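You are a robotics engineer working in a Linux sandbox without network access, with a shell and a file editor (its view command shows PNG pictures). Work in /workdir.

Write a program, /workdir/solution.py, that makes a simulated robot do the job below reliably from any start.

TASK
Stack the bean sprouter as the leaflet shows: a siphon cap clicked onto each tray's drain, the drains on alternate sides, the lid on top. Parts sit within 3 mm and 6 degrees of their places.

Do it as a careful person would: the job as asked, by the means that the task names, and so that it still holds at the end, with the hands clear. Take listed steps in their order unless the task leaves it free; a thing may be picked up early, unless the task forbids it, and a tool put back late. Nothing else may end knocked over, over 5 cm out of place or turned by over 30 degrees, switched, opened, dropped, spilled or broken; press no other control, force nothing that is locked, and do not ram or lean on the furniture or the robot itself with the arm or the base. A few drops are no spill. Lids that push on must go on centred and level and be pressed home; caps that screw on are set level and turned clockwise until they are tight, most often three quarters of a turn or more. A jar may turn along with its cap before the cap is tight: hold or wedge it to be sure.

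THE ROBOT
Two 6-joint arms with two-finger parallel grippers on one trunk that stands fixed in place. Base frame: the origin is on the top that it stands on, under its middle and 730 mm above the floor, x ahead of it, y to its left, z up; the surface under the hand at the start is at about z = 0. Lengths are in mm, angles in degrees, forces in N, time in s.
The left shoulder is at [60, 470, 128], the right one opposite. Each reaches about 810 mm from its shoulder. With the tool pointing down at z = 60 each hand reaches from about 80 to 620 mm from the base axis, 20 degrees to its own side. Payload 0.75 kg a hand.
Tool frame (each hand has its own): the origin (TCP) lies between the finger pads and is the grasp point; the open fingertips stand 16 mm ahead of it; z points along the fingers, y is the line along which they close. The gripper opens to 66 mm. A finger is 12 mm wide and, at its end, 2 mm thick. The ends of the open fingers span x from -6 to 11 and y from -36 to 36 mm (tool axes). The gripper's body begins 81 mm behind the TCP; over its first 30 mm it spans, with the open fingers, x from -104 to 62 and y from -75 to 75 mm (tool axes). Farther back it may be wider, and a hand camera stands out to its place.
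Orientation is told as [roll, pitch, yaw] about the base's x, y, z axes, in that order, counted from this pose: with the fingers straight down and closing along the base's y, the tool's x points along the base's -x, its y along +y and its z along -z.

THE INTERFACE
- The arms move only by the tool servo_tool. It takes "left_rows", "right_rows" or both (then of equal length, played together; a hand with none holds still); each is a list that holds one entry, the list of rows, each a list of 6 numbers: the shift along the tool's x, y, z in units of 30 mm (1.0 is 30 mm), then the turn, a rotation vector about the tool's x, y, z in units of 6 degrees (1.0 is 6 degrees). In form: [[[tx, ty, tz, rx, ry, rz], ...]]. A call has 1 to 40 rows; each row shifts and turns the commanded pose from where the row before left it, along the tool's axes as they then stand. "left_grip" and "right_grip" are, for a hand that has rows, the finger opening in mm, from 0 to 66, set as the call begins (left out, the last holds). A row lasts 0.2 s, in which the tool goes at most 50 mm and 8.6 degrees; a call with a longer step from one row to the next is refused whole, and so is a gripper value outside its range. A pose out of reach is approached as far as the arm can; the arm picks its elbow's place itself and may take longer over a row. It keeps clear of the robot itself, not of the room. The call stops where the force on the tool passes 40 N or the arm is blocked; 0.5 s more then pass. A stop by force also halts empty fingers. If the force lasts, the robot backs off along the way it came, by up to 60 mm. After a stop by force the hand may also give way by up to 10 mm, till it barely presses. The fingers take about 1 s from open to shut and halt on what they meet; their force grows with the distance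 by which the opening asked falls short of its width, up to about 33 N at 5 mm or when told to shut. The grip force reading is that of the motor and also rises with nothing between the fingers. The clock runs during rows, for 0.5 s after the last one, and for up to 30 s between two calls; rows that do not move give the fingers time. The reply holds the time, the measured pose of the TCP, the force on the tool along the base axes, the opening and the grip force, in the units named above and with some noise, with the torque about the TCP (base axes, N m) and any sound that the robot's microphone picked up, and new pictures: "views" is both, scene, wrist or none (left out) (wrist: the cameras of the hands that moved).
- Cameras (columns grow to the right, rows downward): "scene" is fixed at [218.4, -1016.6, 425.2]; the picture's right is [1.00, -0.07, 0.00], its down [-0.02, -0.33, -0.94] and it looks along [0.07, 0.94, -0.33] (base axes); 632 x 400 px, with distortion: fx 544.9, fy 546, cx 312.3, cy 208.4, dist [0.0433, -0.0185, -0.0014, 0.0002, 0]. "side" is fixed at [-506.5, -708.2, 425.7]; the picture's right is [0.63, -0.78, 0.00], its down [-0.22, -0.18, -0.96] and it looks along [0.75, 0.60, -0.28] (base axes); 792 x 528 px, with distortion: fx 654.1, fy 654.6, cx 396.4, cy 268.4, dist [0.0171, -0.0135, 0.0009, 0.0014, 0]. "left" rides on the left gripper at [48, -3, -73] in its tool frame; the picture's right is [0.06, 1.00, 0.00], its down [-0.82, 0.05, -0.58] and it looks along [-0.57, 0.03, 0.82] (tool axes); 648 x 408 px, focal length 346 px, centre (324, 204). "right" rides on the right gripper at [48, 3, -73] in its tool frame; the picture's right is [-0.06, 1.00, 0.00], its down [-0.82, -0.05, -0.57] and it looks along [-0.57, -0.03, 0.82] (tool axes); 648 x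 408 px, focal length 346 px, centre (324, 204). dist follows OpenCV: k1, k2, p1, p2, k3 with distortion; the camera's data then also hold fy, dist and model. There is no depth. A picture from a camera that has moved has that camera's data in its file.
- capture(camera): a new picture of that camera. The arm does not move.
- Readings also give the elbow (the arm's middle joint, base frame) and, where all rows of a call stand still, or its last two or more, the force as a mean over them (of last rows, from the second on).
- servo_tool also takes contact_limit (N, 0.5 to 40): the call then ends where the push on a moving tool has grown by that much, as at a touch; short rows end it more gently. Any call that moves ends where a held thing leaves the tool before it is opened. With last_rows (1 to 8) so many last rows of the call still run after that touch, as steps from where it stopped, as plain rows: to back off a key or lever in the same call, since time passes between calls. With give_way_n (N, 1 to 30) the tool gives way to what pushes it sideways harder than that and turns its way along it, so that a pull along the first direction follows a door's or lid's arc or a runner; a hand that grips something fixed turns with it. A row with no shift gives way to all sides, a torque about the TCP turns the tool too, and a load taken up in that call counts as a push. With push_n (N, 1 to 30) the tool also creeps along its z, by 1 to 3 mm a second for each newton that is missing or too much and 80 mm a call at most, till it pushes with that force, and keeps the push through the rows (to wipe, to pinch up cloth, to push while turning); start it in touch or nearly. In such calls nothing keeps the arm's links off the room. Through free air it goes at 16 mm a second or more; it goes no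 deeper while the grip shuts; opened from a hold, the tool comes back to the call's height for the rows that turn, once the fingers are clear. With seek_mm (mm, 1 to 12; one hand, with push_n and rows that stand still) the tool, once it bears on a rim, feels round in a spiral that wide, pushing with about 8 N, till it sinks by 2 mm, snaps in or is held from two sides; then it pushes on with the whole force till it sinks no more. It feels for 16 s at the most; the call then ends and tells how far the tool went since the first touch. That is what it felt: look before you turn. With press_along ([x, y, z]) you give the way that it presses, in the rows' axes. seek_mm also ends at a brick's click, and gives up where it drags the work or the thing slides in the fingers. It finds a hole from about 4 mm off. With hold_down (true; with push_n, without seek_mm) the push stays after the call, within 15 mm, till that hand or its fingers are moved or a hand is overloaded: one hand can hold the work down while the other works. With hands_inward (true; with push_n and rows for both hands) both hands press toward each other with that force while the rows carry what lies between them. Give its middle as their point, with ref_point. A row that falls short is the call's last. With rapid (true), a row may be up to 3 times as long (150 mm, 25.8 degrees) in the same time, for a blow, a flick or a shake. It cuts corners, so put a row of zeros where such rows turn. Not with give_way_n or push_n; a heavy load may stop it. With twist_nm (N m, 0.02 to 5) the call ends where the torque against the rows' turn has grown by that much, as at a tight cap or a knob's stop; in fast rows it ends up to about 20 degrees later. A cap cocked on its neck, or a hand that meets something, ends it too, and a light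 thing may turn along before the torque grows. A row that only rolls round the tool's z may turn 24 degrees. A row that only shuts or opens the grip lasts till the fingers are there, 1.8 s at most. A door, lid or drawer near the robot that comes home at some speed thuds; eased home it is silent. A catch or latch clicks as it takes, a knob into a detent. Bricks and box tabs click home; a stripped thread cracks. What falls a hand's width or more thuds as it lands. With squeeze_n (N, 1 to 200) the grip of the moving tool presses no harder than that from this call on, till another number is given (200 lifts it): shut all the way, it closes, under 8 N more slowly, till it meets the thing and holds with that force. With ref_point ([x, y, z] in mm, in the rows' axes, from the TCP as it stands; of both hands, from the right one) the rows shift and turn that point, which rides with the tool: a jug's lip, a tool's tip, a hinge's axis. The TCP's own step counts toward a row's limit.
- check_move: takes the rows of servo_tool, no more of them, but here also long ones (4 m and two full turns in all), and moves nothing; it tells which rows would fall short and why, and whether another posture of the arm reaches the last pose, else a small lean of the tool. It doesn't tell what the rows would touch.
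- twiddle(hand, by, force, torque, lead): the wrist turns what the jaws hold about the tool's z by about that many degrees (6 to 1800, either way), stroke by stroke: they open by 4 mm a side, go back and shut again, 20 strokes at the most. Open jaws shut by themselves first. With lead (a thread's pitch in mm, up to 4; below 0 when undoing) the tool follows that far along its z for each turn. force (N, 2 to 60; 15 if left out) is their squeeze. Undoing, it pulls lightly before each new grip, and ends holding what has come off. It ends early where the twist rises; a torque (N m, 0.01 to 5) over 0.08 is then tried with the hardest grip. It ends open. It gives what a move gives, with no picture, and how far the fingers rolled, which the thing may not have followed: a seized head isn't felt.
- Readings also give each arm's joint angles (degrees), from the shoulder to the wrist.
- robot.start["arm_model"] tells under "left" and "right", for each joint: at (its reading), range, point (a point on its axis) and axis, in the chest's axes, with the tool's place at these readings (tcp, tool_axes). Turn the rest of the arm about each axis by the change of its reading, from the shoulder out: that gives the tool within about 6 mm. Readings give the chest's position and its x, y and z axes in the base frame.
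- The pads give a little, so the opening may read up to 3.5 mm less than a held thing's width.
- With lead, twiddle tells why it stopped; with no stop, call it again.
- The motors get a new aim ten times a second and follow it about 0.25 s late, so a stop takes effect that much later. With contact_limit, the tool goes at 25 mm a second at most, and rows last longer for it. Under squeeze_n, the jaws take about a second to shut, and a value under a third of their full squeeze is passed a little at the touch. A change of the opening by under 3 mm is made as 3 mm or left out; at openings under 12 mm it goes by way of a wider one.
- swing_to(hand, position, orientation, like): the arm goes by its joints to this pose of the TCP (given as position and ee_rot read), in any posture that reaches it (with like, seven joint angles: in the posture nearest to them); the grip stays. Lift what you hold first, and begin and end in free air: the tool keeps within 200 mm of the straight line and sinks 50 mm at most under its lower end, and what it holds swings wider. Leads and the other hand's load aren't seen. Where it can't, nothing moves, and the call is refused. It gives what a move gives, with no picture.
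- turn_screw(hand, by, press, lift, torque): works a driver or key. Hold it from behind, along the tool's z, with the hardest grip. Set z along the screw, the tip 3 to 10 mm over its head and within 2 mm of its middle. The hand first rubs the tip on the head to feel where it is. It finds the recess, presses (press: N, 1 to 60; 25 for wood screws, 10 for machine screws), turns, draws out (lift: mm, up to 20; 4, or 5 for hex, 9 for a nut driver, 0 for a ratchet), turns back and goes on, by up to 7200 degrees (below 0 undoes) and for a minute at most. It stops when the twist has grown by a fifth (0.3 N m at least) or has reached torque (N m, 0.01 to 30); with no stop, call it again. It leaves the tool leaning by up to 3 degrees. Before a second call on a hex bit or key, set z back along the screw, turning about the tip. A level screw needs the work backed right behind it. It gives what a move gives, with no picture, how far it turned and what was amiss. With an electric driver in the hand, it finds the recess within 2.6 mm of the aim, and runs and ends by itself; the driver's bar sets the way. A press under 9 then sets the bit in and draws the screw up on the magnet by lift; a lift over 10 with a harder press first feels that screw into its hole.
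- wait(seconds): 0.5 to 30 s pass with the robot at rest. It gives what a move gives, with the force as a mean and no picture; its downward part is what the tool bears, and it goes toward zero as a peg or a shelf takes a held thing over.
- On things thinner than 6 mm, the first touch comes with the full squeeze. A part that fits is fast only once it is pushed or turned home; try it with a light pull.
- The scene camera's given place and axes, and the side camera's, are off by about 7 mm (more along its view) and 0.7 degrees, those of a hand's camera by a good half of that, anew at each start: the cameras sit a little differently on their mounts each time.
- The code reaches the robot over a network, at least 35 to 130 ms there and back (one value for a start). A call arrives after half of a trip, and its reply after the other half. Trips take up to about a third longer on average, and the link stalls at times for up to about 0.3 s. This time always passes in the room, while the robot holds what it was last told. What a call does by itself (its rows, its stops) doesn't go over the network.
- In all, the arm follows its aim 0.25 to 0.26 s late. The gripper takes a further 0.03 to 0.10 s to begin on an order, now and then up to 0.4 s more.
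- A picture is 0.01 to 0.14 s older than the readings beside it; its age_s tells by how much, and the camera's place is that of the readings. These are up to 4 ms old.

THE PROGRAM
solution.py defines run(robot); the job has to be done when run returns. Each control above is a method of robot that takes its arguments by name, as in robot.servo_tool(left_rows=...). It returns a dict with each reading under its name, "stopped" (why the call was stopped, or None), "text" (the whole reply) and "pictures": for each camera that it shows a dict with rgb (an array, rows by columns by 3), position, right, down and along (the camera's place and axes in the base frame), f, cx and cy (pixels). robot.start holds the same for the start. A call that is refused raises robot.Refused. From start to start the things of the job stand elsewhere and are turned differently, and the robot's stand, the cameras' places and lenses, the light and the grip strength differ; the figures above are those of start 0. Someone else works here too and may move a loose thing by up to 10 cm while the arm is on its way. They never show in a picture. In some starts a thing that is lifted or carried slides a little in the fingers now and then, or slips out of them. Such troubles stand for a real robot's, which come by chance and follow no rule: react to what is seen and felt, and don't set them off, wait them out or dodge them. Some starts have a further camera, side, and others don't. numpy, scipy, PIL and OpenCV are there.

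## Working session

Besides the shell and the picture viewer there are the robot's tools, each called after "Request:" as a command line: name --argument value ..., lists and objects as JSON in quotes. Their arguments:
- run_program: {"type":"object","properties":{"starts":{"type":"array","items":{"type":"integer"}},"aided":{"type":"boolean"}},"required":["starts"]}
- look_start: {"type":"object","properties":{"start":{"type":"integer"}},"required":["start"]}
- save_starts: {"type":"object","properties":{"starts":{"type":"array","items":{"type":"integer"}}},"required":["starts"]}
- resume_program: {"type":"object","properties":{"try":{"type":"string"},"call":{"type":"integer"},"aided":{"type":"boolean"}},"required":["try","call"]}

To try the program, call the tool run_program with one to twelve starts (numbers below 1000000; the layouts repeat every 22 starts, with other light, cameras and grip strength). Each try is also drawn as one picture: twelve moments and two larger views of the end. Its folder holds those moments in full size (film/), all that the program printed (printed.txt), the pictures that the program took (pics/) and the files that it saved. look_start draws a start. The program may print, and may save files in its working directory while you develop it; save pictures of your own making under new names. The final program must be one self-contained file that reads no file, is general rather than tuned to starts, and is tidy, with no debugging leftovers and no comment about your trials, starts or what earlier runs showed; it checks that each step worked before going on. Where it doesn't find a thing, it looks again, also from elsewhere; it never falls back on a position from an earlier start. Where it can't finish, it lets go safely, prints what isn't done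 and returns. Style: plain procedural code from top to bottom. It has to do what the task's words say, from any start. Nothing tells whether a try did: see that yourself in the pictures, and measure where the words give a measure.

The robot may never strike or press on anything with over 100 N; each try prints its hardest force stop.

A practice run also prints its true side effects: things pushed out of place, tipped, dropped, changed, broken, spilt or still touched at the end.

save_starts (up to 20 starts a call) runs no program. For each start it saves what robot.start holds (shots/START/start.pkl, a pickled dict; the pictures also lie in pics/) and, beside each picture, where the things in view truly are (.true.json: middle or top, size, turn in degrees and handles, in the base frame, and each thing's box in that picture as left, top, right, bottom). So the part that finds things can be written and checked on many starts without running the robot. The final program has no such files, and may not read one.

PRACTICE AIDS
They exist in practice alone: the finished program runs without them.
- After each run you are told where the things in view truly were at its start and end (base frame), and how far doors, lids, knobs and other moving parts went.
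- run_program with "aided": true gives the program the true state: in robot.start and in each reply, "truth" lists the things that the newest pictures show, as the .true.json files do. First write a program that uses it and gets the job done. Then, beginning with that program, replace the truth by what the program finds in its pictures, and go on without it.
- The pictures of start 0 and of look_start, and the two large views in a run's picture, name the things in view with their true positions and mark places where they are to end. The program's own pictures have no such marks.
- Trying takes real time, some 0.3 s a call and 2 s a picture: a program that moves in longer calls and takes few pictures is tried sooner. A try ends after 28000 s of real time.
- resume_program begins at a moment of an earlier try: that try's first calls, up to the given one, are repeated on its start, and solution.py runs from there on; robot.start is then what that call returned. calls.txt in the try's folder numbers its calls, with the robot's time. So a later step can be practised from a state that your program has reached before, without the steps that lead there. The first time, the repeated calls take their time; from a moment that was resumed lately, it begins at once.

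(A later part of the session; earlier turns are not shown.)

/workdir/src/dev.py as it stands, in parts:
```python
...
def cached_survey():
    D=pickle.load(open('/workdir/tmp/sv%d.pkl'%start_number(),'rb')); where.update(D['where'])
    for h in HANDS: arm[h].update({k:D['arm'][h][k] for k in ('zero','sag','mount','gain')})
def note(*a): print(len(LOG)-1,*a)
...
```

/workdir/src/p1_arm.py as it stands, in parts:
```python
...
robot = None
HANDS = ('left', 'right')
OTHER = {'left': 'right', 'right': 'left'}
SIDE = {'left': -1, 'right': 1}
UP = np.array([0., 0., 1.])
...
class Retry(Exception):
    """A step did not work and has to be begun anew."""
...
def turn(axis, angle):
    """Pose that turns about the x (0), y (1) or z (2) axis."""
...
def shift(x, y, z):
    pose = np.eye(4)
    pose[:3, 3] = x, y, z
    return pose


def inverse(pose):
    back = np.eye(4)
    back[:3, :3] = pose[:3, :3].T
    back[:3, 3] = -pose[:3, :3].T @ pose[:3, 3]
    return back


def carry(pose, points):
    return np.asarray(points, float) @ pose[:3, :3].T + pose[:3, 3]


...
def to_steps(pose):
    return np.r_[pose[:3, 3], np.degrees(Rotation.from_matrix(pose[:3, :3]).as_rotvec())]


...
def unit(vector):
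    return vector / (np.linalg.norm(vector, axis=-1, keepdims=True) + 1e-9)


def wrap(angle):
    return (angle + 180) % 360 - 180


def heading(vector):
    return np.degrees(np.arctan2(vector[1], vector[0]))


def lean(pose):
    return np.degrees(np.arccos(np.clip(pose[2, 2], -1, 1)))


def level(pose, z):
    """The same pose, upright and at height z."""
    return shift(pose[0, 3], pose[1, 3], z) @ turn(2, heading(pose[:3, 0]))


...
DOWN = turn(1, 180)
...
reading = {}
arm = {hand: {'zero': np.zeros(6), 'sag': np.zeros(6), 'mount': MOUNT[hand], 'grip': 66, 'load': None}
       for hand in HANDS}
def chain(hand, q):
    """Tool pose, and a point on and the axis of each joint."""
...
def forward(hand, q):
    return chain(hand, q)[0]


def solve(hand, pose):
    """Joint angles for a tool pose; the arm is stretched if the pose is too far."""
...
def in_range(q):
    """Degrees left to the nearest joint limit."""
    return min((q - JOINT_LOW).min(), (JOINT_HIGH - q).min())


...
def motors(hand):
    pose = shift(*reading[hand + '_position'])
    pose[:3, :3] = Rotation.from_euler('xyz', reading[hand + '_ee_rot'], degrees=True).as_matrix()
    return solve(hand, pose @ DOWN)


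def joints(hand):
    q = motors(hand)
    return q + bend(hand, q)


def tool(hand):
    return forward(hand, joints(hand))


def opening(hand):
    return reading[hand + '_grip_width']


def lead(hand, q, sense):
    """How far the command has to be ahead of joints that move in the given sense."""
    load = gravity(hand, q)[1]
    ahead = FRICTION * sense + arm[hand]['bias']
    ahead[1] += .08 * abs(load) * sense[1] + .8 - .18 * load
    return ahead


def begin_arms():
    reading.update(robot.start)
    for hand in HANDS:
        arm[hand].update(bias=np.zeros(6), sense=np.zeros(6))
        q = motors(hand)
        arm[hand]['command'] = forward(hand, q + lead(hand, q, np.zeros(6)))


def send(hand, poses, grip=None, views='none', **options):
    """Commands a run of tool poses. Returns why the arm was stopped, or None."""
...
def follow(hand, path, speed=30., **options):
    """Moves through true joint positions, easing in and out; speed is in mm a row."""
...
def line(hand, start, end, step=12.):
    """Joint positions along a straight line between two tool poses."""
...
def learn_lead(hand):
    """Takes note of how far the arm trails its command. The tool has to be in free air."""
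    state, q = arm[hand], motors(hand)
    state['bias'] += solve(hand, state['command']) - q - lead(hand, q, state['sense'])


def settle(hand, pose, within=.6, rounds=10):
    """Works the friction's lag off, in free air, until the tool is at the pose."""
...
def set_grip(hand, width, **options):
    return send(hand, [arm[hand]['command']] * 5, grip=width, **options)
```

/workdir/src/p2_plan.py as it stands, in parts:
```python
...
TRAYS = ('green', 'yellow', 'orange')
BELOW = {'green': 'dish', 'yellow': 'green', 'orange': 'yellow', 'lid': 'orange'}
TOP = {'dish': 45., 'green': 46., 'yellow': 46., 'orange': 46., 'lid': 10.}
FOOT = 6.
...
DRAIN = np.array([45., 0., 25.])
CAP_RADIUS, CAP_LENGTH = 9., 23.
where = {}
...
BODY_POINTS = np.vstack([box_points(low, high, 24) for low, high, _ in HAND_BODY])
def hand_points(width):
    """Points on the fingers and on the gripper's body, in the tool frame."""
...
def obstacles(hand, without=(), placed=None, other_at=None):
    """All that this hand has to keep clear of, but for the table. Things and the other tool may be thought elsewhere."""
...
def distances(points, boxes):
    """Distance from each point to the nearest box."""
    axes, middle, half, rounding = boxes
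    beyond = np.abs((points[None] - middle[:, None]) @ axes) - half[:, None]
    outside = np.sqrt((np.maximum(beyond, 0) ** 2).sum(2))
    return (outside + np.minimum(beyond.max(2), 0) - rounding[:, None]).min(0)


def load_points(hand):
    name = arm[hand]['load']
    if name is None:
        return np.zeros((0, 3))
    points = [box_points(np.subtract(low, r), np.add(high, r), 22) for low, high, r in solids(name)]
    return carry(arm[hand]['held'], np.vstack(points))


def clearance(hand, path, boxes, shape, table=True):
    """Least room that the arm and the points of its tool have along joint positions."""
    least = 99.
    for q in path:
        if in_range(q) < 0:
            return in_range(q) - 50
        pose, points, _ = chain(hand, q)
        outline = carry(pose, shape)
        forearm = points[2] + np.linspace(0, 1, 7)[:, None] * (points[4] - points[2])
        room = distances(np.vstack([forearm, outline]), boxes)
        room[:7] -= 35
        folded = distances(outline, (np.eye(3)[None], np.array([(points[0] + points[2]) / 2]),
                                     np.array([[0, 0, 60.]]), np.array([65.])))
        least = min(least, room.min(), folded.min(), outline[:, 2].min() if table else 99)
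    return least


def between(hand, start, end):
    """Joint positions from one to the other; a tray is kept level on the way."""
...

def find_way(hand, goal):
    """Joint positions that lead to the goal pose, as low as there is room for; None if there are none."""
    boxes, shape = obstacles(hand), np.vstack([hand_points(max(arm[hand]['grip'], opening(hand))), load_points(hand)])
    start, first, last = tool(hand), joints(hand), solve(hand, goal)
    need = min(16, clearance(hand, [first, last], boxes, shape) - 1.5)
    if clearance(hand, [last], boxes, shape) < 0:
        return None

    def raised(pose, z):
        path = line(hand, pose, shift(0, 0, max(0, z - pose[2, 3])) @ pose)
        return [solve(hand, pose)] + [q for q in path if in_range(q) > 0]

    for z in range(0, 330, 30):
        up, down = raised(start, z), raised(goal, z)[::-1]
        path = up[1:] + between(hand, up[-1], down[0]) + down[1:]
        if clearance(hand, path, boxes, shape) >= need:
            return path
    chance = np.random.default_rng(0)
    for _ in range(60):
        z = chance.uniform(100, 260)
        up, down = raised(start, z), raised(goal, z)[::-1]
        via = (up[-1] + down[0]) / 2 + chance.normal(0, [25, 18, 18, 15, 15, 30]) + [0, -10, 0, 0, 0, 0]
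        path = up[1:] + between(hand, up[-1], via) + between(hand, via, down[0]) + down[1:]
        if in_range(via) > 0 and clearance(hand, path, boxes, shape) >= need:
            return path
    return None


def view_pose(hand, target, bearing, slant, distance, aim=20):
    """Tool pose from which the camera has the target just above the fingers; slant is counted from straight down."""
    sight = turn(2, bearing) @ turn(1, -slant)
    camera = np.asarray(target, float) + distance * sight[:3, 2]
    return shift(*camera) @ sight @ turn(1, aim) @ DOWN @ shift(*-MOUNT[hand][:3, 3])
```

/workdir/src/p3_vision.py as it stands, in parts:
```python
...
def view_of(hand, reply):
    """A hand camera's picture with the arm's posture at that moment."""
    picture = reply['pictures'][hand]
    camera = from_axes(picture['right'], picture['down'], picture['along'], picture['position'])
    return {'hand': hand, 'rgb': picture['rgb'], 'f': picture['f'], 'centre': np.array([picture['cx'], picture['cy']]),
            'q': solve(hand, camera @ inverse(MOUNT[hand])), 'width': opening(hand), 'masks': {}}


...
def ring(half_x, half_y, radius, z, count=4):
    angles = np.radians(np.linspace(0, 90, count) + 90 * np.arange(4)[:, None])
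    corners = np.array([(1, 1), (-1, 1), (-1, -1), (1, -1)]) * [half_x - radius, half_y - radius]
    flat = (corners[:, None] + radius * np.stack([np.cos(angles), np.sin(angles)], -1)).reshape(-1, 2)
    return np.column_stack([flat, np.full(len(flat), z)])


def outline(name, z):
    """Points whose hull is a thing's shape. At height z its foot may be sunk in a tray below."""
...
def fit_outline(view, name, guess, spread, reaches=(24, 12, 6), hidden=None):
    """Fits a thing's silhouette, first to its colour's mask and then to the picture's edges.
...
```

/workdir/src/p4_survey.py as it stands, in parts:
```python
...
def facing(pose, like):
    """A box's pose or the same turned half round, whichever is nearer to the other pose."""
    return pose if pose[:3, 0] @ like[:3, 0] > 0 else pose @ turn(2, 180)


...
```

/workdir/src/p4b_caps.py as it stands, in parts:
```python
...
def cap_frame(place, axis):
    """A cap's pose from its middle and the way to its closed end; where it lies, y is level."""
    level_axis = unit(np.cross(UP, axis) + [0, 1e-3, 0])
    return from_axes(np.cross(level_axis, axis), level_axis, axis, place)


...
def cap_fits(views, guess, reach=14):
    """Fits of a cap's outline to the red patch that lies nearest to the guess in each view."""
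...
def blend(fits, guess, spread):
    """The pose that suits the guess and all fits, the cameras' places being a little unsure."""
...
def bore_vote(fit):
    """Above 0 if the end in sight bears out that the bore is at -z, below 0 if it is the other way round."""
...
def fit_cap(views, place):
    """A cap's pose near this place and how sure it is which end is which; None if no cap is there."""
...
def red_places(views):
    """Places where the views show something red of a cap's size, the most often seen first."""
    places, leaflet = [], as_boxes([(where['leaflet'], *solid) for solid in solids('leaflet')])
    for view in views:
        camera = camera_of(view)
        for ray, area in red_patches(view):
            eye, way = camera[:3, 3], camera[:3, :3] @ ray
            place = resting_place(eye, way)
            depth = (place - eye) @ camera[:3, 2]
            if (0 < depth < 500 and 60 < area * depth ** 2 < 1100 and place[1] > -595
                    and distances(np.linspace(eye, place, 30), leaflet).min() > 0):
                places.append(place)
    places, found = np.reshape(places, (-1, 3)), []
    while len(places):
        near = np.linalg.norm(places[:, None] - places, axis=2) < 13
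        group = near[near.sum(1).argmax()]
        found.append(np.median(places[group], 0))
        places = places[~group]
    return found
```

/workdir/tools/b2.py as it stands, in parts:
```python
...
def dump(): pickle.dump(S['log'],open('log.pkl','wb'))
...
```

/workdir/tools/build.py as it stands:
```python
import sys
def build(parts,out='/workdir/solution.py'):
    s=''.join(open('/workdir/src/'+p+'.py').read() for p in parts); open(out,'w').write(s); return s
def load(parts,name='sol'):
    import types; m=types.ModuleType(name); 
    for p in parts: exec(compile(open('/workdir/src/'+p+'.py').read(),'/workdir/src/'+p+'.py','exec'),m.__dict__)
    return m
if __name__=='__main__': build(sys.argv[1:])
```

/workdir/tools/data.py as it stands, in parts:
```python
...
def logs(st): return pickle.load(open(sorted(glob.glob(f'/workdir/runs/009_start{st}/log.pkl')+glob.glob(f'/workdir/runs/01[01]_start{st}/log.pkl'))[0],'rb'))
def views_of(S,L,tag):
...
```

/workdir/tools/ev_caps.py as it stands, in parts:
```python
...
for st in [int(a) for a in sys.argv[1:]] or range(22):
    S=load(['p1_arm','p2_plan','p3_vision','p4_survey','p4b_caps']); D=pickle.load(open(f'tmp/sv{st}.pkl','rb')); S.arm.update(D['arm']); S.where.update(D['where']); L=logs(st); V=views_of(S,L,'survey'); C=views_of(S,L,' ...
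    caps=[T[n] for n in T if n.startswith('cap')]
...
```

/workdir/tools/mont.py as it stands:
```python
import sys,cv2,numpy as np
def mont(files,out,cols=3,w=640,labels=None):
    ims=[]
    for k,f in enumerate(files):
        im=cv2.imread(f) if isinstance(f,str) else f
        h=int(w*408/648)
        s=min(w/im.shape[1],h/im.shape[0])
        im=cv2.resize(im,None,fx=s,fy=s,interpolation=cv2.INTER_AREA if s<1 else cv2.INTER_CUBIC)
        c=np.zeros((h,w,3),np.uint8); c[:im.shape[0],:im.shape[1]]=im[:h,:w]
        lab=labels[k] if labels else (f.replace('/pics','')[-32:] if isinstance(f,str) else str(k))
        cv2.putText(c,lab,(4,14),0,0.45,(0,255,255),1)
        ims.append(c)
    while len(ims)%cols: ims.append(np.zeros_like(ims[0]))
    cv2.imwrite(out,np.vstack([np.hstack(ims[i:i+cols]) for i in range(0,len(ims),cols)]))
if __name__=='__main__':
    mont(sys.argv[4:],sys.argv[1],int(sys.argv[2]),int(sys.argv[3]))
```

```bash
cd /workdir; export OMP_NUM_THREADS=1
python3 - <<'EOF'
p=open('src/p2_plan.py').read()
a=p.index("def find_way"); b=p.index("def view_pose")
p=p[:a]+'''def find_way(hand, goal):
    """Joint positions that lead up, across and down to the goal, as low as there is room for; None if there are none."""
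    boxes, shape = obstacles(hand), np.vstack([hand_points(max(arm[hand]['grip'], opening(hand))), load_points(hand)])

    def room(path):
        return clearance(hand, path, boxes, shape)

    def rise(pose):
        """The way straight up, as far as it is within reach and gets no tighter."""
        path = [solve(hand, pose)]
        least = min(16, room(path) - 2) if room(path) > 2 else -40
        for z in np.arange(15, 330 - pose[2, 3], 15):
            q = solve(hand, shift(0, 0, z) @ pose)
            if room([q]) < least:
                break
            path.append(q)
        return path

    def upto(path, z):
        return path[:1] + [q for q in path[1:] if forward(hand, q)[2, 3] < z]

    if room([solve(hand, goal)]) < 0:
        return None
    out, back, chance = rise(tool(hand)), rise(goal), np.random.default_rng(0)
    tries = [(z, None) for z in range(0, 360, 30)]
    tries += [(chance.uniform(100, 300), chance.normal([0, -10, 0, 0, 0, 0], [25, 18, 18, 15, 15, 30])) for _ in range(60)]
    for need in (16, 6):
        for z, detour in tries:
            up, down = upto(out, z), upto(back, z)[::-1]
            via = (up[-1] + down[0]) / 2 + (0 if detour is None else detour)
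            across = up[-1:] + between(hand, up[-1], via) + between(hand, via, down[0])
            if np.abs(np.diff(across, axis=0)).max() < 25 and room(across) >= need:
                return up[1:] + across[1:] + down[1:]
    return None


'''+p[b:]
p=p.replace("across = up[-1:]","over = up[-1:]").replace("np.diff(across, axis=0)).max() < 25 and room(across)","np.diff(over, axis=0)).max() < 25 and room(over)").replace("up[1:] + across[1:]","up[1:] + over[1:]")
p=p.replace('''        least = min(least, room.min(), folded.min(), outline[:, 2].min() if table else 99)
''','''        least = min(least, room.min(), folded.min(), outline[:, 2].min() if table else 99)
        if least < -20:
            break
''')
open('src/p2_plan.py','w').write(p)
p=open('src/p4b_caps.py').read().replace("and place[1] > -595\n","and place[0] < 640 and place[1] > -595\n")
open('src/p4b_caps.py','w').write(p)
EOF
cat > src/p5_move.py <<'EOF'


# ---------------------------------------------------------------- moving and looking

PAD = shift(3, 0, 10)


def park(hand):
    return shift(270, -470 * SIDE[hand], 250) @ DOWN


def check(hand, stopped):
    if stopped:
        raise Retry('the %s arm was stopped: %s' % (hand, stopped))


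def go(hand, pose, speed=30.):
    path = find_way(hand, pose)
    if path is None:
        raise Retry('the %s hand has no free way' % hand)
    check(hand, follow(hand, path, speed))
    learn_lead(hand)


def slide(hand, pose, speed=8., **options):
    """Moves the tool on a straight line."""
    check(hand, follow(hand, line(hand, tool(hand), pose, 6.), speed, **options))


def raised(pose, height):
    return shift(0, 0, height) @ pose


def shoulder_turn(hand, q, depth):
    """The turn of the shoulder that lowers the tool by so much."""
    pose, points, axes = chain(hand, q)
    return np.degrees(-depth / np.cross(axes[1], pose[:3, 3] - points[1])[2]) * np.eye(6)[1]


def over(hand, pose, height):
    """The pose from which the shoulder alone brings the tool down to the given one."""
    q = solve(hand, pose)
    return forward(hand, q - shoulder_turn(hand, q, height))


def lower(hand, z):
    """Lowers the tool to this height by the shoulder alone: while the other joints rest, it keeps its line."""
    state, q = arm[hand], motors(hand)
    command = solve(hand, state['command'])
    state['sense'][1] = 1
    command[1] = q[1] + lead(hand, q, state['sense'])[1] - .3
    for _ in range(3):
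        depth = tool(hand)[2, 3] - z
        if depth < .7:
            break
        step = shoulder_turn(hand, q, depth)
        check(hand, send(hand, [forward(hand, command + step * share) for share in (.25, .5, .75, 1, 1)]))
        command = command + step


def look(hand):
    return view_of(hand, robot.capture(camera=hand))


def viewpoints(hand, target, slants, distance, boxes, aim=20):
    """Poses with room round them from which the hand's camera sees the target, each with its bearing and slant."""
    shape = np.vstack([hand_points(66), load_points(hand)])
    for slant in slants:
        for bearing in range(0, 360, 15):
            pose = view_pose(hand, target, bearing, slant, distance, aim)
            q = solve(hand, pose)
            if in_range(q) > 4 and clearance(hand, [q], boxes, shape) > 22:
                yield pose, bearing, slant


def travel(hand, pose):
    """The longest way that a joint has to turn to get there."""
    return np.abs(solve(hand, pose) - joints(hand)).max()


def pinch(place, bearing, tilt):
    """Tool pose with the pads at the place. The fingers close across the bearing and point along it by the tilt."""
    return shift(*place) @ turn(2, bearing) @ turn(1, -tilt) @ DOWN @ inverse(PAD)


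def room_for(hand, pose, width, boxes, height=35):
    """The room that the hand has on its way straight down to a pose; a joint's degree to spare counts as 2 mm."""
    shape = hand_points(width)
    heights = carry(pose, shape)[:, 2]
    path = [solve(hand, raised(pose, z)) for z in (0, height / 3, height)]
    spare = 2 * min(in_range(q) for q in path)
    if heights.min() < 1 or spare < 0:
        return -1
    return min(clearance(hand, path, boxes, shape, table=False), heights[-len(BODY_POINTS):].min(), spare)


# ---------------------------------------------------------------- choosing grasps

def seat(name, lower_pose):
    return lower_pose @ shift(0, 0, TOP[BELOW[name]] - FOOT)


def plan_carry(hand, name, seats):
    """Score, grasp and seat of the best way to take a tray by a long wall, or the lid by its knob, to one of the seats."""
    best = (-99, None, None)
    boxes = obstacles(hand, without=[name], other_at=park(OTHER[hand]))
    for place in [(0, 0, 20)] if name == 'lid' else [(0, -53.5, 32), (0, 53.5, 32)]:
        for bearing in (0, 180):
            for tilt in (0, -10, 10, -20, 20, -30, 30):
                grasp = pinch(place, bearing, tilt)
                start = where[name] @ grasp
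                room = min(room_for(hand, start, 34, boxes, 60), room_for(hand, raised(start, 45), 66, boxes, 0))
                for pose in seats if room > 4 else ():
                    least = min(room, room_for(hand, pose @ grasp, 26, boxes))
                    way = np.abs(solve(hand, start) - solve(hand, pose @ grasp)).max()
                    score = min(least, 26) - abs(tilt) / 4 - way / 40
                    if least > 4 and score > best[0]:
                        best = score, grasp, pose
    return best


def posture(pose):
    """1 for a cap that stands on its mouth, -1 for one on its closed end, 0 for one that lies."""
    return int(pose[2, 2] / .85)


def cap_grasps(name, tilts, boxes):
    """Room, opening, tool pose and the cap's pose, with its y along the jaws, for each grasp; the roomiest first."""
    pose, grasps = where[name], []
    if posture(pose):
        sides = [(bearing, 18) for bearing in range(0, 360, 30)]
    else:
        sides = [(heading(pose[:3, 2]) + turned, size) for turned, size in ((0, 18), (180, 18), (90, 23), (270, 23))]
    for bearing, size in sides:
        cap = shift(*pose[:3, 3]) @ turn(2, bearing) @ turn(1, 90 - 90 * posture(pose)) if posture(pose) else pose
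        for tilt in tilts:
            tips = 6 * np.cos(np.radians(tilt)) + 5 * abs(np.sin(np.radians(tilt)))
            place = pose[:3, 3] + (5.5 * UP if posture(pose) else 2 * (size == 18) * pose[:3, 2] + (tips - 6) * UP)
            for higher in (0, 3):
                grasp = pinch(place + higher * UP, bearing, tilt)
                room, width = max((min(room_for('right', grasp, size + 2 * gap, boxes), gap), size + 2 * gap)
                                  for gap in (13, 7, 4))
                if room > 0:
                    grasps.append((room - 2 * higher - (size - 18) / 2 - abs(tilt) / 30, width, grasp, cap))
                if room > 5:
                    break
    return sorted(grasps, key=lambda grasp: -grasp[0])


def free_spots(near, boxes):
    """Places on the table with room round them, the nearest first."""
    spots = np.array([(x, y, 9.) for x in range(130, 480, 30) for y in range(-530, -40, 30)])
    spots = spots[distances(spots, boxes) > 32]
    return spots[np.argsort(np.linalg.norm(spots - near, axis=1))]


def plan_standing(name, boxes):
    """Opening, grasp, cap pose and goal of a move that stands a lying cap on its mouth; None if there is none."""
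    if posture(where[name]):
        return None
    for room, width, grasp, cap in cap_grasps(name, (45, 50, -45), boxes):
        held = inverse(grasp) @ cap
        if room < 5 or carry(shift(0, 0, CAP_LENGTH / 2) @ inverse(held), hand_points(width))[:, 2].min() < 3:
            continue
        for x, y, _ in free_spots(cap[:3, 3], boxes):
            if max(room_for('right', pinch((x, y, 17), bearing, 0), 44, boxes) for bearing in (0, 90, 270)) > 15:
                goals = [shift(x, y, CAP_LENGTH / 2) @ turn(2, spin) for spin in range(0, 360, 30)]
                rooms = [min(room_for('right', goal @ inverse(held), 36, boxes), 18) for goal in goals]
                if max(rooms) > 9:
                    ways = [np.abs(solve('right', goal @ inverse(held)) - solve('right', grasp)).max() for goal in goals]
                    return width, grasp, cap, goals[np.argmax(rooms - np.divide(ways, 50))]
    return None


def plan_laying(name, boxes):
    """The same for a move that lays a cap where, and in such a way that, it can be stood up."""
    for _, width, grasp, cap in cap_grasps(name, (45, -45) if posture(where[name]) else (0, 15, -15, 30, -30), boxes)[:8]:
        held = inverse(grasp) @ cap
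        for spot in free_spots(cap[:3, 3], boxes):
            for yaw in range(0, 360, 30):
                if min(room_for('right', pinch(spot + 2 * UP, yaw + off, 45), 44, boxes) for off in (-12, 12)) > 13:
                    for spin in (0, 180):
                        goal = cap_frame(spot, -turn(2, yaw)[:3, 0]) @ turn(2, spin)
                        if room_for('right', goal @ inverse(held), 36, boxes) > 10:
                            return width, grasp, cap, goal
    return None


def plan_fitting(name, tray, boxes):
    """The same for the move that takes a standing cap to a tray's drain."""
    best, plan = 3, None
    drain = where[tray] @ shift(*DRAIN)
    for tilt in (0, 10, -10, 20, -20, 30):
        for room, width, grasp, cap in cap_grasps(name, [tilt], boxes)[:1]:
            for spin in range(0, 360, 15):
                goal = drain @ turn(2, spin)
                tool_pose = goal @ shift(0, 0, -5) @ inverse(cap) @ grasp
                score = min(room_for('right', tool_pose, 28, boxes, 55), 2 * room, 18) - abs(tilt) / 5
                if score > best:
                    best, plan = score, (width, grasp, cap, goal)
    return plan
EOF
cat > tools/ev_plan.py <<'EOF'
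import sys; sys.path.insert(0,'tools')
from data import *
import os
for st in [int(a) for a in sys.argv[1:]] or range(22):
    S=load(['p1_arm','p2_plan','p3_vision','p4_survey','p4b_caps','p5_move']); D=pickle.load(open(f'tmp/sv{st}.pkl','rb')); S.where.update(D['where']); S.arm.update(D['arm']); L=logs(st)
    if 'cap0' not in S.where:
        V=views_of(S,L,'survey')+views_of(S,L,'cap')
        for k,f in enumerate([f for f in (S.fit_cap(V,p) for p in S.red_places(V)) if f][:3]): S.where['cap%d'%k]=f[0]
        D['where']=dict(S.where); pickle.dump(D,open(f'tmp/sv{st}.pkl','wb'))
    t0=time.time(); s=''; B=lambda n:S.obstacles('right',without=[n],other_at=S.park('left'))
    S.where['green']=S.seat('green',S.where['dish'])
    for n in ('cap0','cap1','cap2'):
        W=S.where[n]; s+=' |'
        for k in range(3):
            p=S.plan_standing(n,B(n)); kind='S'
            if p is None: p=S.plan_laying(n,B(n)); kind='L'
            if p is None: s+=' none'; break
            s+=' %s w%d t%d r%d->(%d,%d)'%(kind,p[0],round(S.lean(p[1]@S.DOWN)),S.room_for('right',p[1],p[0],B(n)),*p[3][:2,3]); S.where[n]=S.cap_frame(p[3][:3,3],p[3][:3,2])
            if kind=='S': break
        stood=S.where[n] if S.posture(S.where[n])==1 else None
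        if stood is not None: last=n,stood
        S.where[n]=W
    S.where[last[0]]=last[1]; s+=' ||'
    for first in (0,180):
        for n,yaw in (('green',first),('yellow',180),('orange',180)):
            S.where[n]=S.seat(n,S.where[S.BELOW[n]])@S.turn(2,yaw)
            for m in S.TRAYS[S.TRAYS.index(n)+1:]: S.where[m]=D['where'][m]
            p=S.plan_fitting(last[0],n,B(last[0]))
            s+=' --' if p is None else ' %d/%d'%(round(S.lean(p[1]@S.DOWN)),S.room_for('right',p[3]@S.shift(0,0,-5)@S.inverse(p[2])@p[1],28,B(last[0]),55))
    print(st,s,'%.0fs'%(time.time()-t0))
EOF
(python3 tools/ev_plan.py 0 1 2 3 4 5 6 7 8 9 10 > tmp/a.txt 2>&1 & python3 tools/ev_plan.py 11 12 13 14 15 16 17 18 19 20 21 > tmp/b.txt 2>&1; wait); cat tmp/a.txt tmp/b.txt
```

```text
0  | S w44 t45 r7->(160,-200) | L w44 t0 r25->(160,-290) S w44 t45 r22->(160,-290) | S w44 t45 r16->(160,-350) || 0/10 0/11 10/10 0/11 10/10 0/11 11s
1  | L w44 t0 r18->(370,-50) S w44 t45 r22->(370,-50) | S w44 t45 r12->(190,-350) | L w32 t0 r4->(340,-260) S w44 t45 r20->(340,-260) || 0/11 0/11 0/11 0/11 0/11 0/11 13s
2  | S w44 t45 r14->(220,-440) | L w49 t15 r15->(160,-290) S w44 t45 r22->(160,-290) | L w49 t0 r16->(370,-380) S w44 t45 r20->(370,-380) || 0/11 0/11 0/11 0/11 0/11 0/11 14s
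3  | L w44 t0 r16->(400,-230) S w44 t45 r13->(400,-230) | L w44 t0 r23->(190,-380) S w44 t45 r21->(190,-380) | L w44 t0 r13->(160,-290) S w44 t45 r14->(160,-290) || 0/9 0/11 20/10 0/11 10/10 0/11 13s
4  | L w44 t0 r15->(130,-80) S w44 t45 r23->(130,-80) | L w44 t15 r14->(340,-140) S w44 t45 r27->(340,-140) | S w32 t45 r8->(130,-140) || 0/11 0/11 10/10 0/11 0/11 10/10 12s
5  | L w49 t0 r8->(430,-350) S w44 t45 r20->(430,-350) | S w44 t45 r14->(310,-260) | S w44 t45 r9->(250,-530) || 0/11 0/11 0/11 0/11 0/11 0/11 13s
6  | S w44 t45 r9->(340,-50) | L w44 t0 r35->(400,-260) S w44 t45 r19->(400,-260) | S w44 t45 r23->(130,-320) || 0/11 0/11 0/11 0/11 0/11 0/11 12s
7  | L w44 t0 r17->(160,-80) S w44 t45 r27->(160,-80) | L w44 t15 r18->(130,-140) S w44 t45 r19->(130,-140) | L w44 t0 r11->(400,-320) S w44 t45 r17->(400,-320) || 10/10 0/11 20/10 0/11 10/10 0/11 13s
8  | L w49 t0 r25->(160,-50) S w44 t45 r27->(160,-50) | L w26 t15 r4->(130,-230) S w44 t45 r27->(130,-230) | S w44 t45 r22->(430,-320) || 0/11 0/11 10/10 0/11 10/10 0/11 14s
9  | L w44 t0 r19->(400,-290) S w44 t45 r22->(400,-290) | S w44 t50 r10->(460,-290) | L w44 t0 r18->(190,-380) S w44 t45 r24->(190,-380) || 0/11 0/11 0/11 0/11 0/11 0/11 16s
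10  | L w44 t15 r16->(400,-290) S w44 t45 r13->(400,-290) | L w26 t0 r4->(400,-290) S w44 t45 r13->(400,-290) | S w44 t50 r7->(160,-350) || 0/11 0/11 10/10 0/11 0/9 0/11 18s
11  | L w44 t0 r27->(160,-170) S w44 t45 r27->(160,-170) | L w44 t0 r16->(130,-110) S w44 t45 r21->(130,-110) | L w44 t0 r16->(280,-260) S w44 t45 r17->(280,-260) || 10/10 0/11 20/10 0/11 10/10 0/11 15s
12  | L w44 t0 r27->(130,-200) S w44 t45 r27->(130,-200) | L w32 t0 r6->(130,-260) S w44 t45 r14->(130,-290) | L w49 t15 r14->(130,-260) S w44 t45 r14->(130,-260) || 0/11 0/11 0/11 0/11 0/11 0/11 16s
13  | L w49 t15 r19->(130,-140) S w44 t45 r27->(130,-140) | L w26 t0 r2->(400,-170) S w44 t45 r16->(400,-170) | L w44 t0 r16->(160,-350) S w44 t45 r22->(160,-350) || 0/11 0/11 10/10 0/11 0/11 0/11 13s
14  | S w44 t45 r11->(400,-320) | S w44 t45 r11->(430,-260) | S w44 t45 r10->(130,-260) || 0/11 0/11 10/10 0/11 0/11 0/11 11s
15  | L w44 t30 r14->(130,-140) S w44 t45 r27->(130,-140) | L w32 t15 r4->(400,-230) S w44 t45 r17->(400,-260) | L w26 t0 r1->(160,-350) S w44 t45 r17->(190,-350) || 0/11 0/11 10/10 0/11 10/10 0/11 14s
16  | L w32 t15 r0->(430,-140) S w44 t45 r20->(430,-140) | S w44 t45 r9->(400,-230) | L w44 t0 r35->(160,-290) S w44 t45 r17->(160,-290) || 0/11 0/11 0/11 0/11 0/11 0/11 13s
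17  | L w44 t0 r14->(400,-230) S w44 t45 r21->(400,-230) | S w32 t45 r9->(160,-260) | L w49 t0 r12->(160,-200) S w44 t45 r27->(160,-200) || 0/9 0/11 10/10 0/11 10/10 0/11 16s
18  | L w44 t0 r16->(160,-80) S w44 t45 r27->(160,-80) | L w49 t0 r13->(220,-350) S w44 t45 r17->(220,-350) | L w44 t0 r21->(130,-230) S w44 t45 r16->(130,-230) || 0/11 0/11 20/10 0/11 10/10 0/11 12s
19  | L w49 t15 r15->(370,-200) S w44 t45 r13->(370,-200) | L w44 t0 r25->(430,-260) S w44 t45 r27->(430,-260) | L w31 t15 r2->(370,-200) S w44 t45 r13->(370,-200) || 0/11 0/11 0/11 0/11 0/11 10/10 15s
20  | S w44 t50 r9->(400,-320) | L w26 t15 r2->(340,-350) S w44 t45 r12->(340,-350) | L w44 t0 r40->(430,-230) S w44 t45 r21->(430,-230) || 0/11 0/11 0/11 0/11 0/11 0/11 18s
21  | L w44 t15 r16->(130,-230) S w44 t45 r27->(130,-230) | L w44 t0 r20->(430,-260) S w44 t45 r27->(430,-260) | L w44 t0 r16->(160,-290) S w44 t45 r12->(160,-290) || 0/11 0/11 10/10 0/11 0/11 0/11 13s
```

```bash
cd /workdir; export OMP_NUM_THREADS=1
cat > src/p6_steps.py <<'EOF'


# ---------------------------------------------------------------- taking and letting go

def take(hand, name, grasp, width, size, pose):
    """Goes down from just above the grasp, shuts the fingers and lifts; pose is the thing's."""
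    check(hand, settle(hand, raised(grasp, 22), 1.5, 3))
    slide(hand, raised(grasp, 2), grip=width)
    check(hand, settle(hand, grasp, 1.2, 3))
    note('at grasp', to_steps(inverse(grasp) @ tool(hand)))
    set_grip(hand, 0)
    note('grip', opening(hand))
    if not size - 3.5 < opening(hand) < size + 2 or opening(hand) < 1:
        raise Retry('the fingers did not get hold of the %s' % name)
    held = inverse(tool(hand)) @ pose
    arm[hand].update(load=name, held=held)
    slide(hand, raised(tool(hand), 25))


def let_go(hand, width, height=40):
    where[arm[hand]['load']] = tool(hand) @ arm[hand]['held']
    arm[hand]['load'] = None
    set_grip(hand, width)
    slide(hand, raised(tool(hand), height))


# ---------------------------------------------------------------- trays and lid

def look_at(hand, target, slants, distance):
    poses = [pose for pose, _, _ in viewpoints(hand, target, slants, distance, obstacles(hand))]
    go(hand, min(poses, key=lambda pose: travel(hand, pose)))
    return look(hand)


def take_box(hand, name, seats):
    view = look_at(hand, where[name][:3, 3] + 20 * UP, (15, 30), 280)
    fit = fit_outline(view, name, where[name], (15, 15, 4, 1.5, 1.5, 8), (45, 24, 12, 6))
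    note('look', name, to_steps(inverse(where[name]) @ fit['pose']), round(fit['match'], 2), round(fit['whole'], 2))
    where[name] = fit['pose']
    _, grasp, goal = plan_carry(hand, name, seats)
    go(hand, raised(where[name] @ grasp, 45))
    fit = fit_outline(look(hand), name, where[name], (15, 15, 2, 1, 1, 6), (60, 30, 12, 6))
    if fit:
        note('above', to_steps(inverse(where[name]) @ fit['pose']), round(fit['match'], 2), round(fit['whole'], 2))
    if not fit or fit['match'] < .4 or np.linalg.norm(fit['pose'][:3, 3] - where[name][:3, 3]) > 9:
        raise Retry('the %s is not where it was' % name)
    take(hand, name, where[name] @ grasp, 40 if name == 'lid' else 34, 16 if name == 'lid' else 3, where[name])
    return goal


def watch_pose(eye, name, holder):
    lower_pose = where[BELOW[name]]
    target = lower_pose[:3, 3] + 40 * UP

    def cost(viewpoint):
        pose, bearing, slant = viewpoint
        askew = abs((bearing - heading(lower_pose[:3, 0]) + 90) % 180 - 90)
        return (abs(askew - 20) / 2 + abs(wrap(bearing - heading(holder[:3, 3] - target))) / 6 + abs(slant - 45) / 2
                + max(0, 15 - in_range(solve(eye, pose))))

    return min(viewpoints(eye, target, (35, 45, 55), 290, obstacles(eye, other_at=holder), 23), key=cost)[0]


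def wiggle(hand, goal, radius):
    share = np.linspace(0, 1, 33)[1:]
    sizes = radius * np.minimum(1, np.minimum(2 * share, 6 * (1 - share)))
    path = [goal @ shift(size * np.cos(angle), size * np.sin(angle), 0) @ turn(2, .3 * size * np.sin(angle * 5 / 3))
            for size, angle in zip(sizes, 6 * np.pi * share)]
    check(hand, follow(hand, [solve(hand, pose @ inverse(arm[hand]['held'])) for pose in path], 2.))


def gap(goal, pose):
    """How far the highest corner stands above its seat."""
    return carry(inverse(goal) @ pose, ring(75, 55, 5, 0, 2))[:, 2].max()


def set_box(hand, name, goal):
    eye, below, state = OTHER[hand], BELOW[name], arm[hand]
    go(eye, watch_pose(eye, name, goal @ inverse(state['held'])))
    DEV['tag'] = 'ref ' + name
    fit = fit_outline(look(eye), below, where[below], (8, 8, 4, .5, .5, 5))
    note('ref', to_steps(inverse(where[below]) @ fit['pose']), round(fit['match'], 2), round(fit['whole'], 2))
    where[below] = fit['pose']
    goal = facing(seat(name, where[below]), goal)

    def watch(label):
        DEV['tag'] = label + ' ' + name
        fit = fit_outline(look(eye), name, tool(hand) @ state['held'], (6, 6, 6, 3, 3, 3), (40, 24, 12, 6))
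        DEV['tag'] = ''
        if not fit or fit['match'] < .4:
            raise Retry('the %s is not seen in the hand' % name)
        state['held'] = inverse(tool(hand)) @ fit['pose']
        note(label, to_steps(inverse(goal) @ fit['pose']), round(fit['match'], 2), 'gap %.1f' % gap(goal, fit['pose']))
        return fit['pose']

    go(hand, raised(goal, 32) @ inverse(state['held']))
    watch('hover')
    for rounds in (3, 6):
        check(hand, settle(hand, over(hand, raised(goal, FOOT) @ inverse(state['held']), 6), .8, rounds))
        watch('near')
    lower(hand, (goal @ inverse(state['held']))[2, 3] - 1)
    for radius in (3, 5, None):
        if gap(goal, watch('down')) < 3:
            break
        if radius is None:
            raise Retry('the %s does not go into its seat' % name)
        wiggle(hand, raised(goal, -1), radius)
    let_go(hand, 40 if name == 'lid' else 26)
    DEV['tag'] = 'after ' + name
    fit = fit_outline(look(eye), name, where[name], (4, 4, 4, 2, 2, 3), (12, 6))
    DEV['tag'] = ''
    note('after', to_steps(inverse(goal) @ fit['pose']), round(fit['match'], 2), 'gap %.1f' % gap(goal, fit['pose']))
    where[name] = level(fit['pose'], 40. * list(BELOW).index(name) + 39)
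    go(eye, park(eye))
    set_grip(hand, 66)


# ---------------------------------------------------------------- caps

def tidy(pose):
    """A cap's pose with a small lean taken for a fault of the eye."""
    axis = pose[:3, 2]
    return cap_frame(pose[:3, 3], posture(pose) * UP if posture(pose) else unit(axis * [1, 1, abs(axis[2]) > .17]))


def inspect_cap(name):
    pose = where[name]

    def cost(viewpoint):
        pose_, bearing, slant = viewpoint
        end_on = abs((turn(2, bearing) @ turn(1, -slant))[:3, 2] @ pose[:3, 2])
        return travel('right', pose_) / 600 - min(end_on, .8)

    go('right', min(viewpoints('right', pose[:3, 3], (25, 40, 52), 200, obstacles('right')), key=cost)[0])
    view = look('right')
    fits = cap_fits([view], pose)
    if not fits:
        raise Retry('a cap is not where it was')
    vote = bore_vote(fits[0])
    new = blend(fits, pose, (3, 3, 3, 4, 4, 4))
    note('inspect', to_steps(inverse(pose) @ new), 'vote %.2f' % vote, round(fits[0]['match'], 2))
    where[name] = tidy(cap_frame(new[:3, 3], new[:3, 2] * (1 if vote > 0 else -1)))


def take_cap(name, width, grasp, cap):
    set_grip('right', width)
    go('right', raised(grasp, 35))
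    fits = cap_fits([look('right')], cap)
    if not fits:
        raise Retry('a cap is not where it was')
    seen = blend(fits, cap, (3, 3, 3, 5, 5, 5))
    note('above cap', seen[:3, 3] - cap[:3, 3], 'axis', seen[:3, 2] * 57, 'vote %.2f' % bore_vote(fits[0]), round(fits[0]['match'], 2))
    move = shift(*seen[:3, 3] - cap[:3, 3])
    take('right', name, move @ grasp, width, 23 if abs(grasp[:3, 1] @ cap[:3, 2]) > .7 else 18, move @ cap)


def put_cap(name, goal):
    pose = goal @ inverse(arm['right']['held'])
    go('right', raised(pose, 30), 20.)
    slide('right', raised(pose, 4))
    check('right', settle('right', raised(pose, -1), 1.2, 3))
    note('put', to_steps(inverse(pose) @ tool('right')))
    let_go('right', opening('right') + 18, 35)
    where[name] = tidy(shift(*where[name][:2, 3] - goal[:2, 3], 0) @ goal)
EOF
cat > src/x_cap.py <<'EOF'

def run(r):
    global robot
    robot=r; begin_arms(); cached_survey()
    for h in HANDS: go(h,park(h))
    p=seat('green',where['dish']); goal=take_box('left','green',[p,p@turn(2,180)]); set_box('left','green',goal); go('left',park('left'))
    view=look_at('right',where['green'][:3,3]+30*UP,(15,30),260)
    fit=fit_outline(view,'green',where['green'],(8,8,4,.7,.7,4)); note('tray',to_steps(inverse(where['green'])@fit['pose'])); where['green']=fit['pose']
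    B=lambda n:obstacles('right',without=[n])
    name=max(('cap0','cap1','cap2'),key=lambda n:cap_grasps(n,[0],B(n))[0][0]); note(name,where[name][:3,3])
    inspect_cap(name)
    while posture(where[name])!=1:
        plan=plan_standing(name,B(name)) or plan_laying(name,B(name))
        take_cap(name,*plan[:3]); put_cap(name,plan[3])
    plan=plan_fitting(name,'green',B(name)); take_cap(name,*plan[:3]); goal=plan[3]; st=arm['right']
    from_eye=watch_pose('left','yellow',goal@inverse(st['held'])); go('left',from_eye)
    DEV['tag']='fit'
    at=lambda z:raised(goal,11.5+z)@inverse(st['held'])
    go('right',at(45)); look('right'); look('left')
    slide('right',at(25)); settle('right',at(22)); v=look('right')
    fits=cap_fits([v],tool('right')@st['held']); note('in hand',fits and (to_steps(inverse(st['held'])@st['mount']@fits[0]['seen']),fits[0]['match'],fits[0]['whole']))
    settle('right',over('right',at(0),6)); look('right'); look('left')
    def rel(l): note(l,to_steps(inverse(at(0))@tool('right'))[:3],reading['right_contact_force'],reading['stopped'],[x for x in reading['text'].split('\n') if 'sound' in x or 'click' in x])
    rel('hover')
    lower('right',at(-4)[2,3]); rel('lowered'); look('right'); look('left')
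    send('right',[st['command']]*3,push_n=10,seek_mm=4); rel('seek'); look('right'); look('left'); print(reading['text'][:400])
    for f in (15,22,30):
        send('right',[st['command']]*5,push_n=f); rel('push%d'%f)
    look('right'); look('left'); print(list(reading))
    let_go('right',28,50); look('right'); look('left')
EOF
python3 tools/build.py p1_arm p2_plan p3_vision p4_survey p4b_caps p5_move p6_steps x_cap dev
```

```text
(no output)
```

Request:
run_program --starts '[3]' --aided true

```text
start 3: the program crashed; ended at 238 s after 124 calls; force stops 1, the hardest at 48 N; side effects: none; picture: runs/015_start3/film.png
truly, at the start (base frame, mm): sprouter drip dish middle [296.0, 5.0, 23.0], turned -71.0 degrees; green sprouting tray middle [296.0, 185.0, 23.0], turned -5.0 degrees; yellow sprouting tray middle [294.0, 372.0, 23.0], turned -156.0 degrees; orange sprouting tray middle [239.0, -182.0, 23.0], turned 1.0 degrees; vented sprouter lid middle [364.0, -416.0, 15.0], turned 157.0 degrees; siphon cap middle [186.0, -297.0, 9.0], turned -163.0 degrees; siphon cap middle [382.0, -168.0, 9.0], turned -153.0 degrees; siphon cap middle [190.0, -375.0, 9.0], turned 62.0 degrees; peg rack middle [278.0, -278.0, 9.0], turned -90.0 degrees; leaflet middle [543.0, -4.0, 133.0], turned -94.0 degrees
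truly, at the end (base frame, mm): sprouter drip dish middle [296.0, 5.0, 23.0], turned -71.0 degrees; green sprouting tray middle [296.0, 6.0, 62.0], turned -71.0 degrees; yellow sprouting tray middle [294.0, 372.0, 23.0], turned -156.0 degrees; orange sprouting tray middle [239.0, -182.0, 23.0], turned 1.0 degrees; vented sprouter lid middle [364.0, -416.0, 15.0], turned 157.0 degrees; siphon cap middle [186.0, -297.0, 9.0], turned -163.0 degrees; siphon cap middle [311.0, -36.0, 63.0], turned -2.0 degrees; siphon cap middle [190.0, -375.0, 9.0], turned 62.0 degrees; leaflet middle [543.0, -4.0, 133.0], turned -94.0 degrees; peg rack middle [278.0, -278.0, 9.0], turned -90.0 degrees
.8 -0.7  1. ] [-10.4, -16.5, 3.8] None []
115 seek [-3.7  0.3  8.6] [2.0, 2.5, 1.2] stopped in row 3 (right hand): it sank and bears again, or is held from two sides; the commanded pose is now the measured one []
clock: 229.8
left_position: [296.7, 132.1, 237.4]
left_ee_rot: [0.9, -23.6, -92.5]
left_contact_force: [-1.1, -0.2, -0.1]
left_mean force: [-1.97, 2.21, 0.23]
left_wrist_torque: [-0.08, -0.17, 0.08]
left_grip_width: 65.9
left_grip_force: 0.1
left_joint angles: [47.4, -1.7, 0.0, 93.5, 16.7, 71.2, -47.9]
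left_elbow: [94.1, 433.0, 430.1]
right_position: [310.3, -40.3, 80.6]
right_ee_rot: [2.5, -0.3, 
118 push15 [-4.9 -1.2  9.7] [4.1, 7.6, 18.2] None []
119 push22 [-6.2 -1.2 14.9] [2.8, 4.8, 25.4] None []
120 push30 [-6.9 -1.4 24.7] [2.4, 3.9, 30.9] None []
['stopped', 'text', 'clock', 'left_position', 'left_ee_rot', 'left_contact_force', 'left_wrist_torque', 'left_grip_width', 'left_grip_force', 'left_joint angles', 'left_elbow', 'right_position', 'right_ee_rot', 'right_contact_force', 'right_wrist_torque', 'right_grip_width', 'right_grip_force', 'right_joint angles', 'right_elbow', 'chest position', 'chest axes', 'truth', 'pictures', 'arm_model', "left joints allow a turn about the tool's z of", "right joints allow a turn about the tool's z of", 'left_mean force', 'right_mean force', 'the right tool went since the first touch', 'stopped in row 3 (right hand)']
Traceback (most recent call last):
  File "solution.py", line 1350, in run
    try: _run(Logged(r))
         ~~~~^^^^^^^^^^^
  File "solution.py", line 1325, in run
    let_go('right',28,50); look('right'); look('left')
    ~~~~~~^^^^^^^^^^^^^^^
  File "solution.py", line 1155, in let_go
    slide(hand, raised(tool(hand), height))
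    ~~~~~^^^^^^^^^^^^^^^^^^^^^^^^^^^^^^^^^^
  File "solution.py", line 957, in slide
    check(hand, follow(hand, line(hand, tool(hand), pose, 6.), speed, **options))
    ~~~~~^^^^^^^^^^^^^^^^^^^^^^^^^^^^^^^^^^^^^^^^^^^^^^^^^^^^^^^^^^^^^^^^^^^^^^^^
  File "solution.py", line 944, in check
    raise Retry('the %s arm was stopped: %s' % (hand, stopped))
<run_path>.Retry: the right arm was stopped: stopped in row 3 (right hand): the force on the tool passed its limit at 48 N (the readings are from after the stop); the commanded pose is now the measured one
```

```bash
cd /workdir; grep -E '^[0-9]+ ' runs/015_start3/printed.txt | cut -c1-220; wc -l solution.py; python3 tools/mont.py tmp/m.png 3 520 $(ls runs/015_start3/pics/*{left,right}.png | sort | tail -12 | head -11)
```

```text
4 look green [-0.3 -0.6  1.6  0.8  0.3 -0.3] 0.74 0.68
6 above [-1.7 -0.8 -1.  -0.1  0.1  0. ] 0.83 0.21
11 at grasp [ 0.2  0.4  0.7 -0.1  0.1  0.4]
12 grip 2.5
15 ref [-0.8 -0.7  0.7 -0.  -0.4  0.2] 0.73 0.71
17 hover [-2.8  3.3 27.4  0.8  0.4  0.5] 0.61 gap 28.6
21 near [ 0.7  1.  12.5  0.1 -0.7 -0.1] 0.68 gap 13.6
25 near [ 0.4  0.2 12.   0.4 -0.7 -0.3] 0.64 gap 13.3
29 down [-0.7 -0.4 -0.3 -0.  -0.3 -0.1] 0.84 gap 0.2
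32 after [-0.8 -0.1 -0.2  0.1 -0.8 -0.2] 0.87 gap 0.9
37 tray [ 0.8 -0.9 -0.2  0.5 -0.4 -0.2]
37 cap0 [ 389.8 -165.6   10.6]
39 inspect [-0.4 -0.1 -0.8  0.3  0.7  0. ] vote 0.78 1.0
43 above cap [0.2 0.8 0.1] axis [-50.4 -26.5   1.7] vote -0.00 0.93
48 at grasp [-0.8  0.2  0.6 -0.1  0.  -0.1]
49 grip 17.1
57 put [ 0.8  0.1 -1.8 -0.3  0.   0. ]
63 above cap [-3.  -0.2  0.3] axis [  0.5 -57.    1. ] vote 1.56 0.98
68 at grasp [-0.1 -1.  -0.   0.1  0.  -0.1]
69 grip 16.7
74 put [-0.1 -0.5  1.1  0.2  0.  -0.2]
79 above cap [ 0.1 -0.9  0.7] axis [ 0.2  0.2 57. ] vote 1.41 0.98
85 at grasp [ 0.6 -0.1  0.6  0.   0.1  0.1]
86 grip 17.1
101 in hand (array([ 1.1,  0.1,  0.4, -0.5,  0.2,  0.6]), np.float64(0.825), np.float64(0.3793103448275862))
109 hover [-0.3 -0.  -5.5] [1.2, 1.5, -7.6] None []
112 lowered [-0.8 -0.7  1. ] [-10.4, -16.5, 3.8] None []
115 seek [-3.7  0.3  8.6] [2.0, 2.5, 1.2] stopped in row 3 (right hand): it sank and bears again, or is held from two sides; the commanded pose is now the measured one []
118 push15 [-4.9 -1.2  9.7] [4.1, 7.6, 18.2] None []
119 push22 [-6.2 -1.2 14.9] [2.8, 4.8, 25.4] None []
120 push30 [-6.9 -1.4 24.7] [2.4, 3.9, 30.9] None []
1351 solution.py
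```

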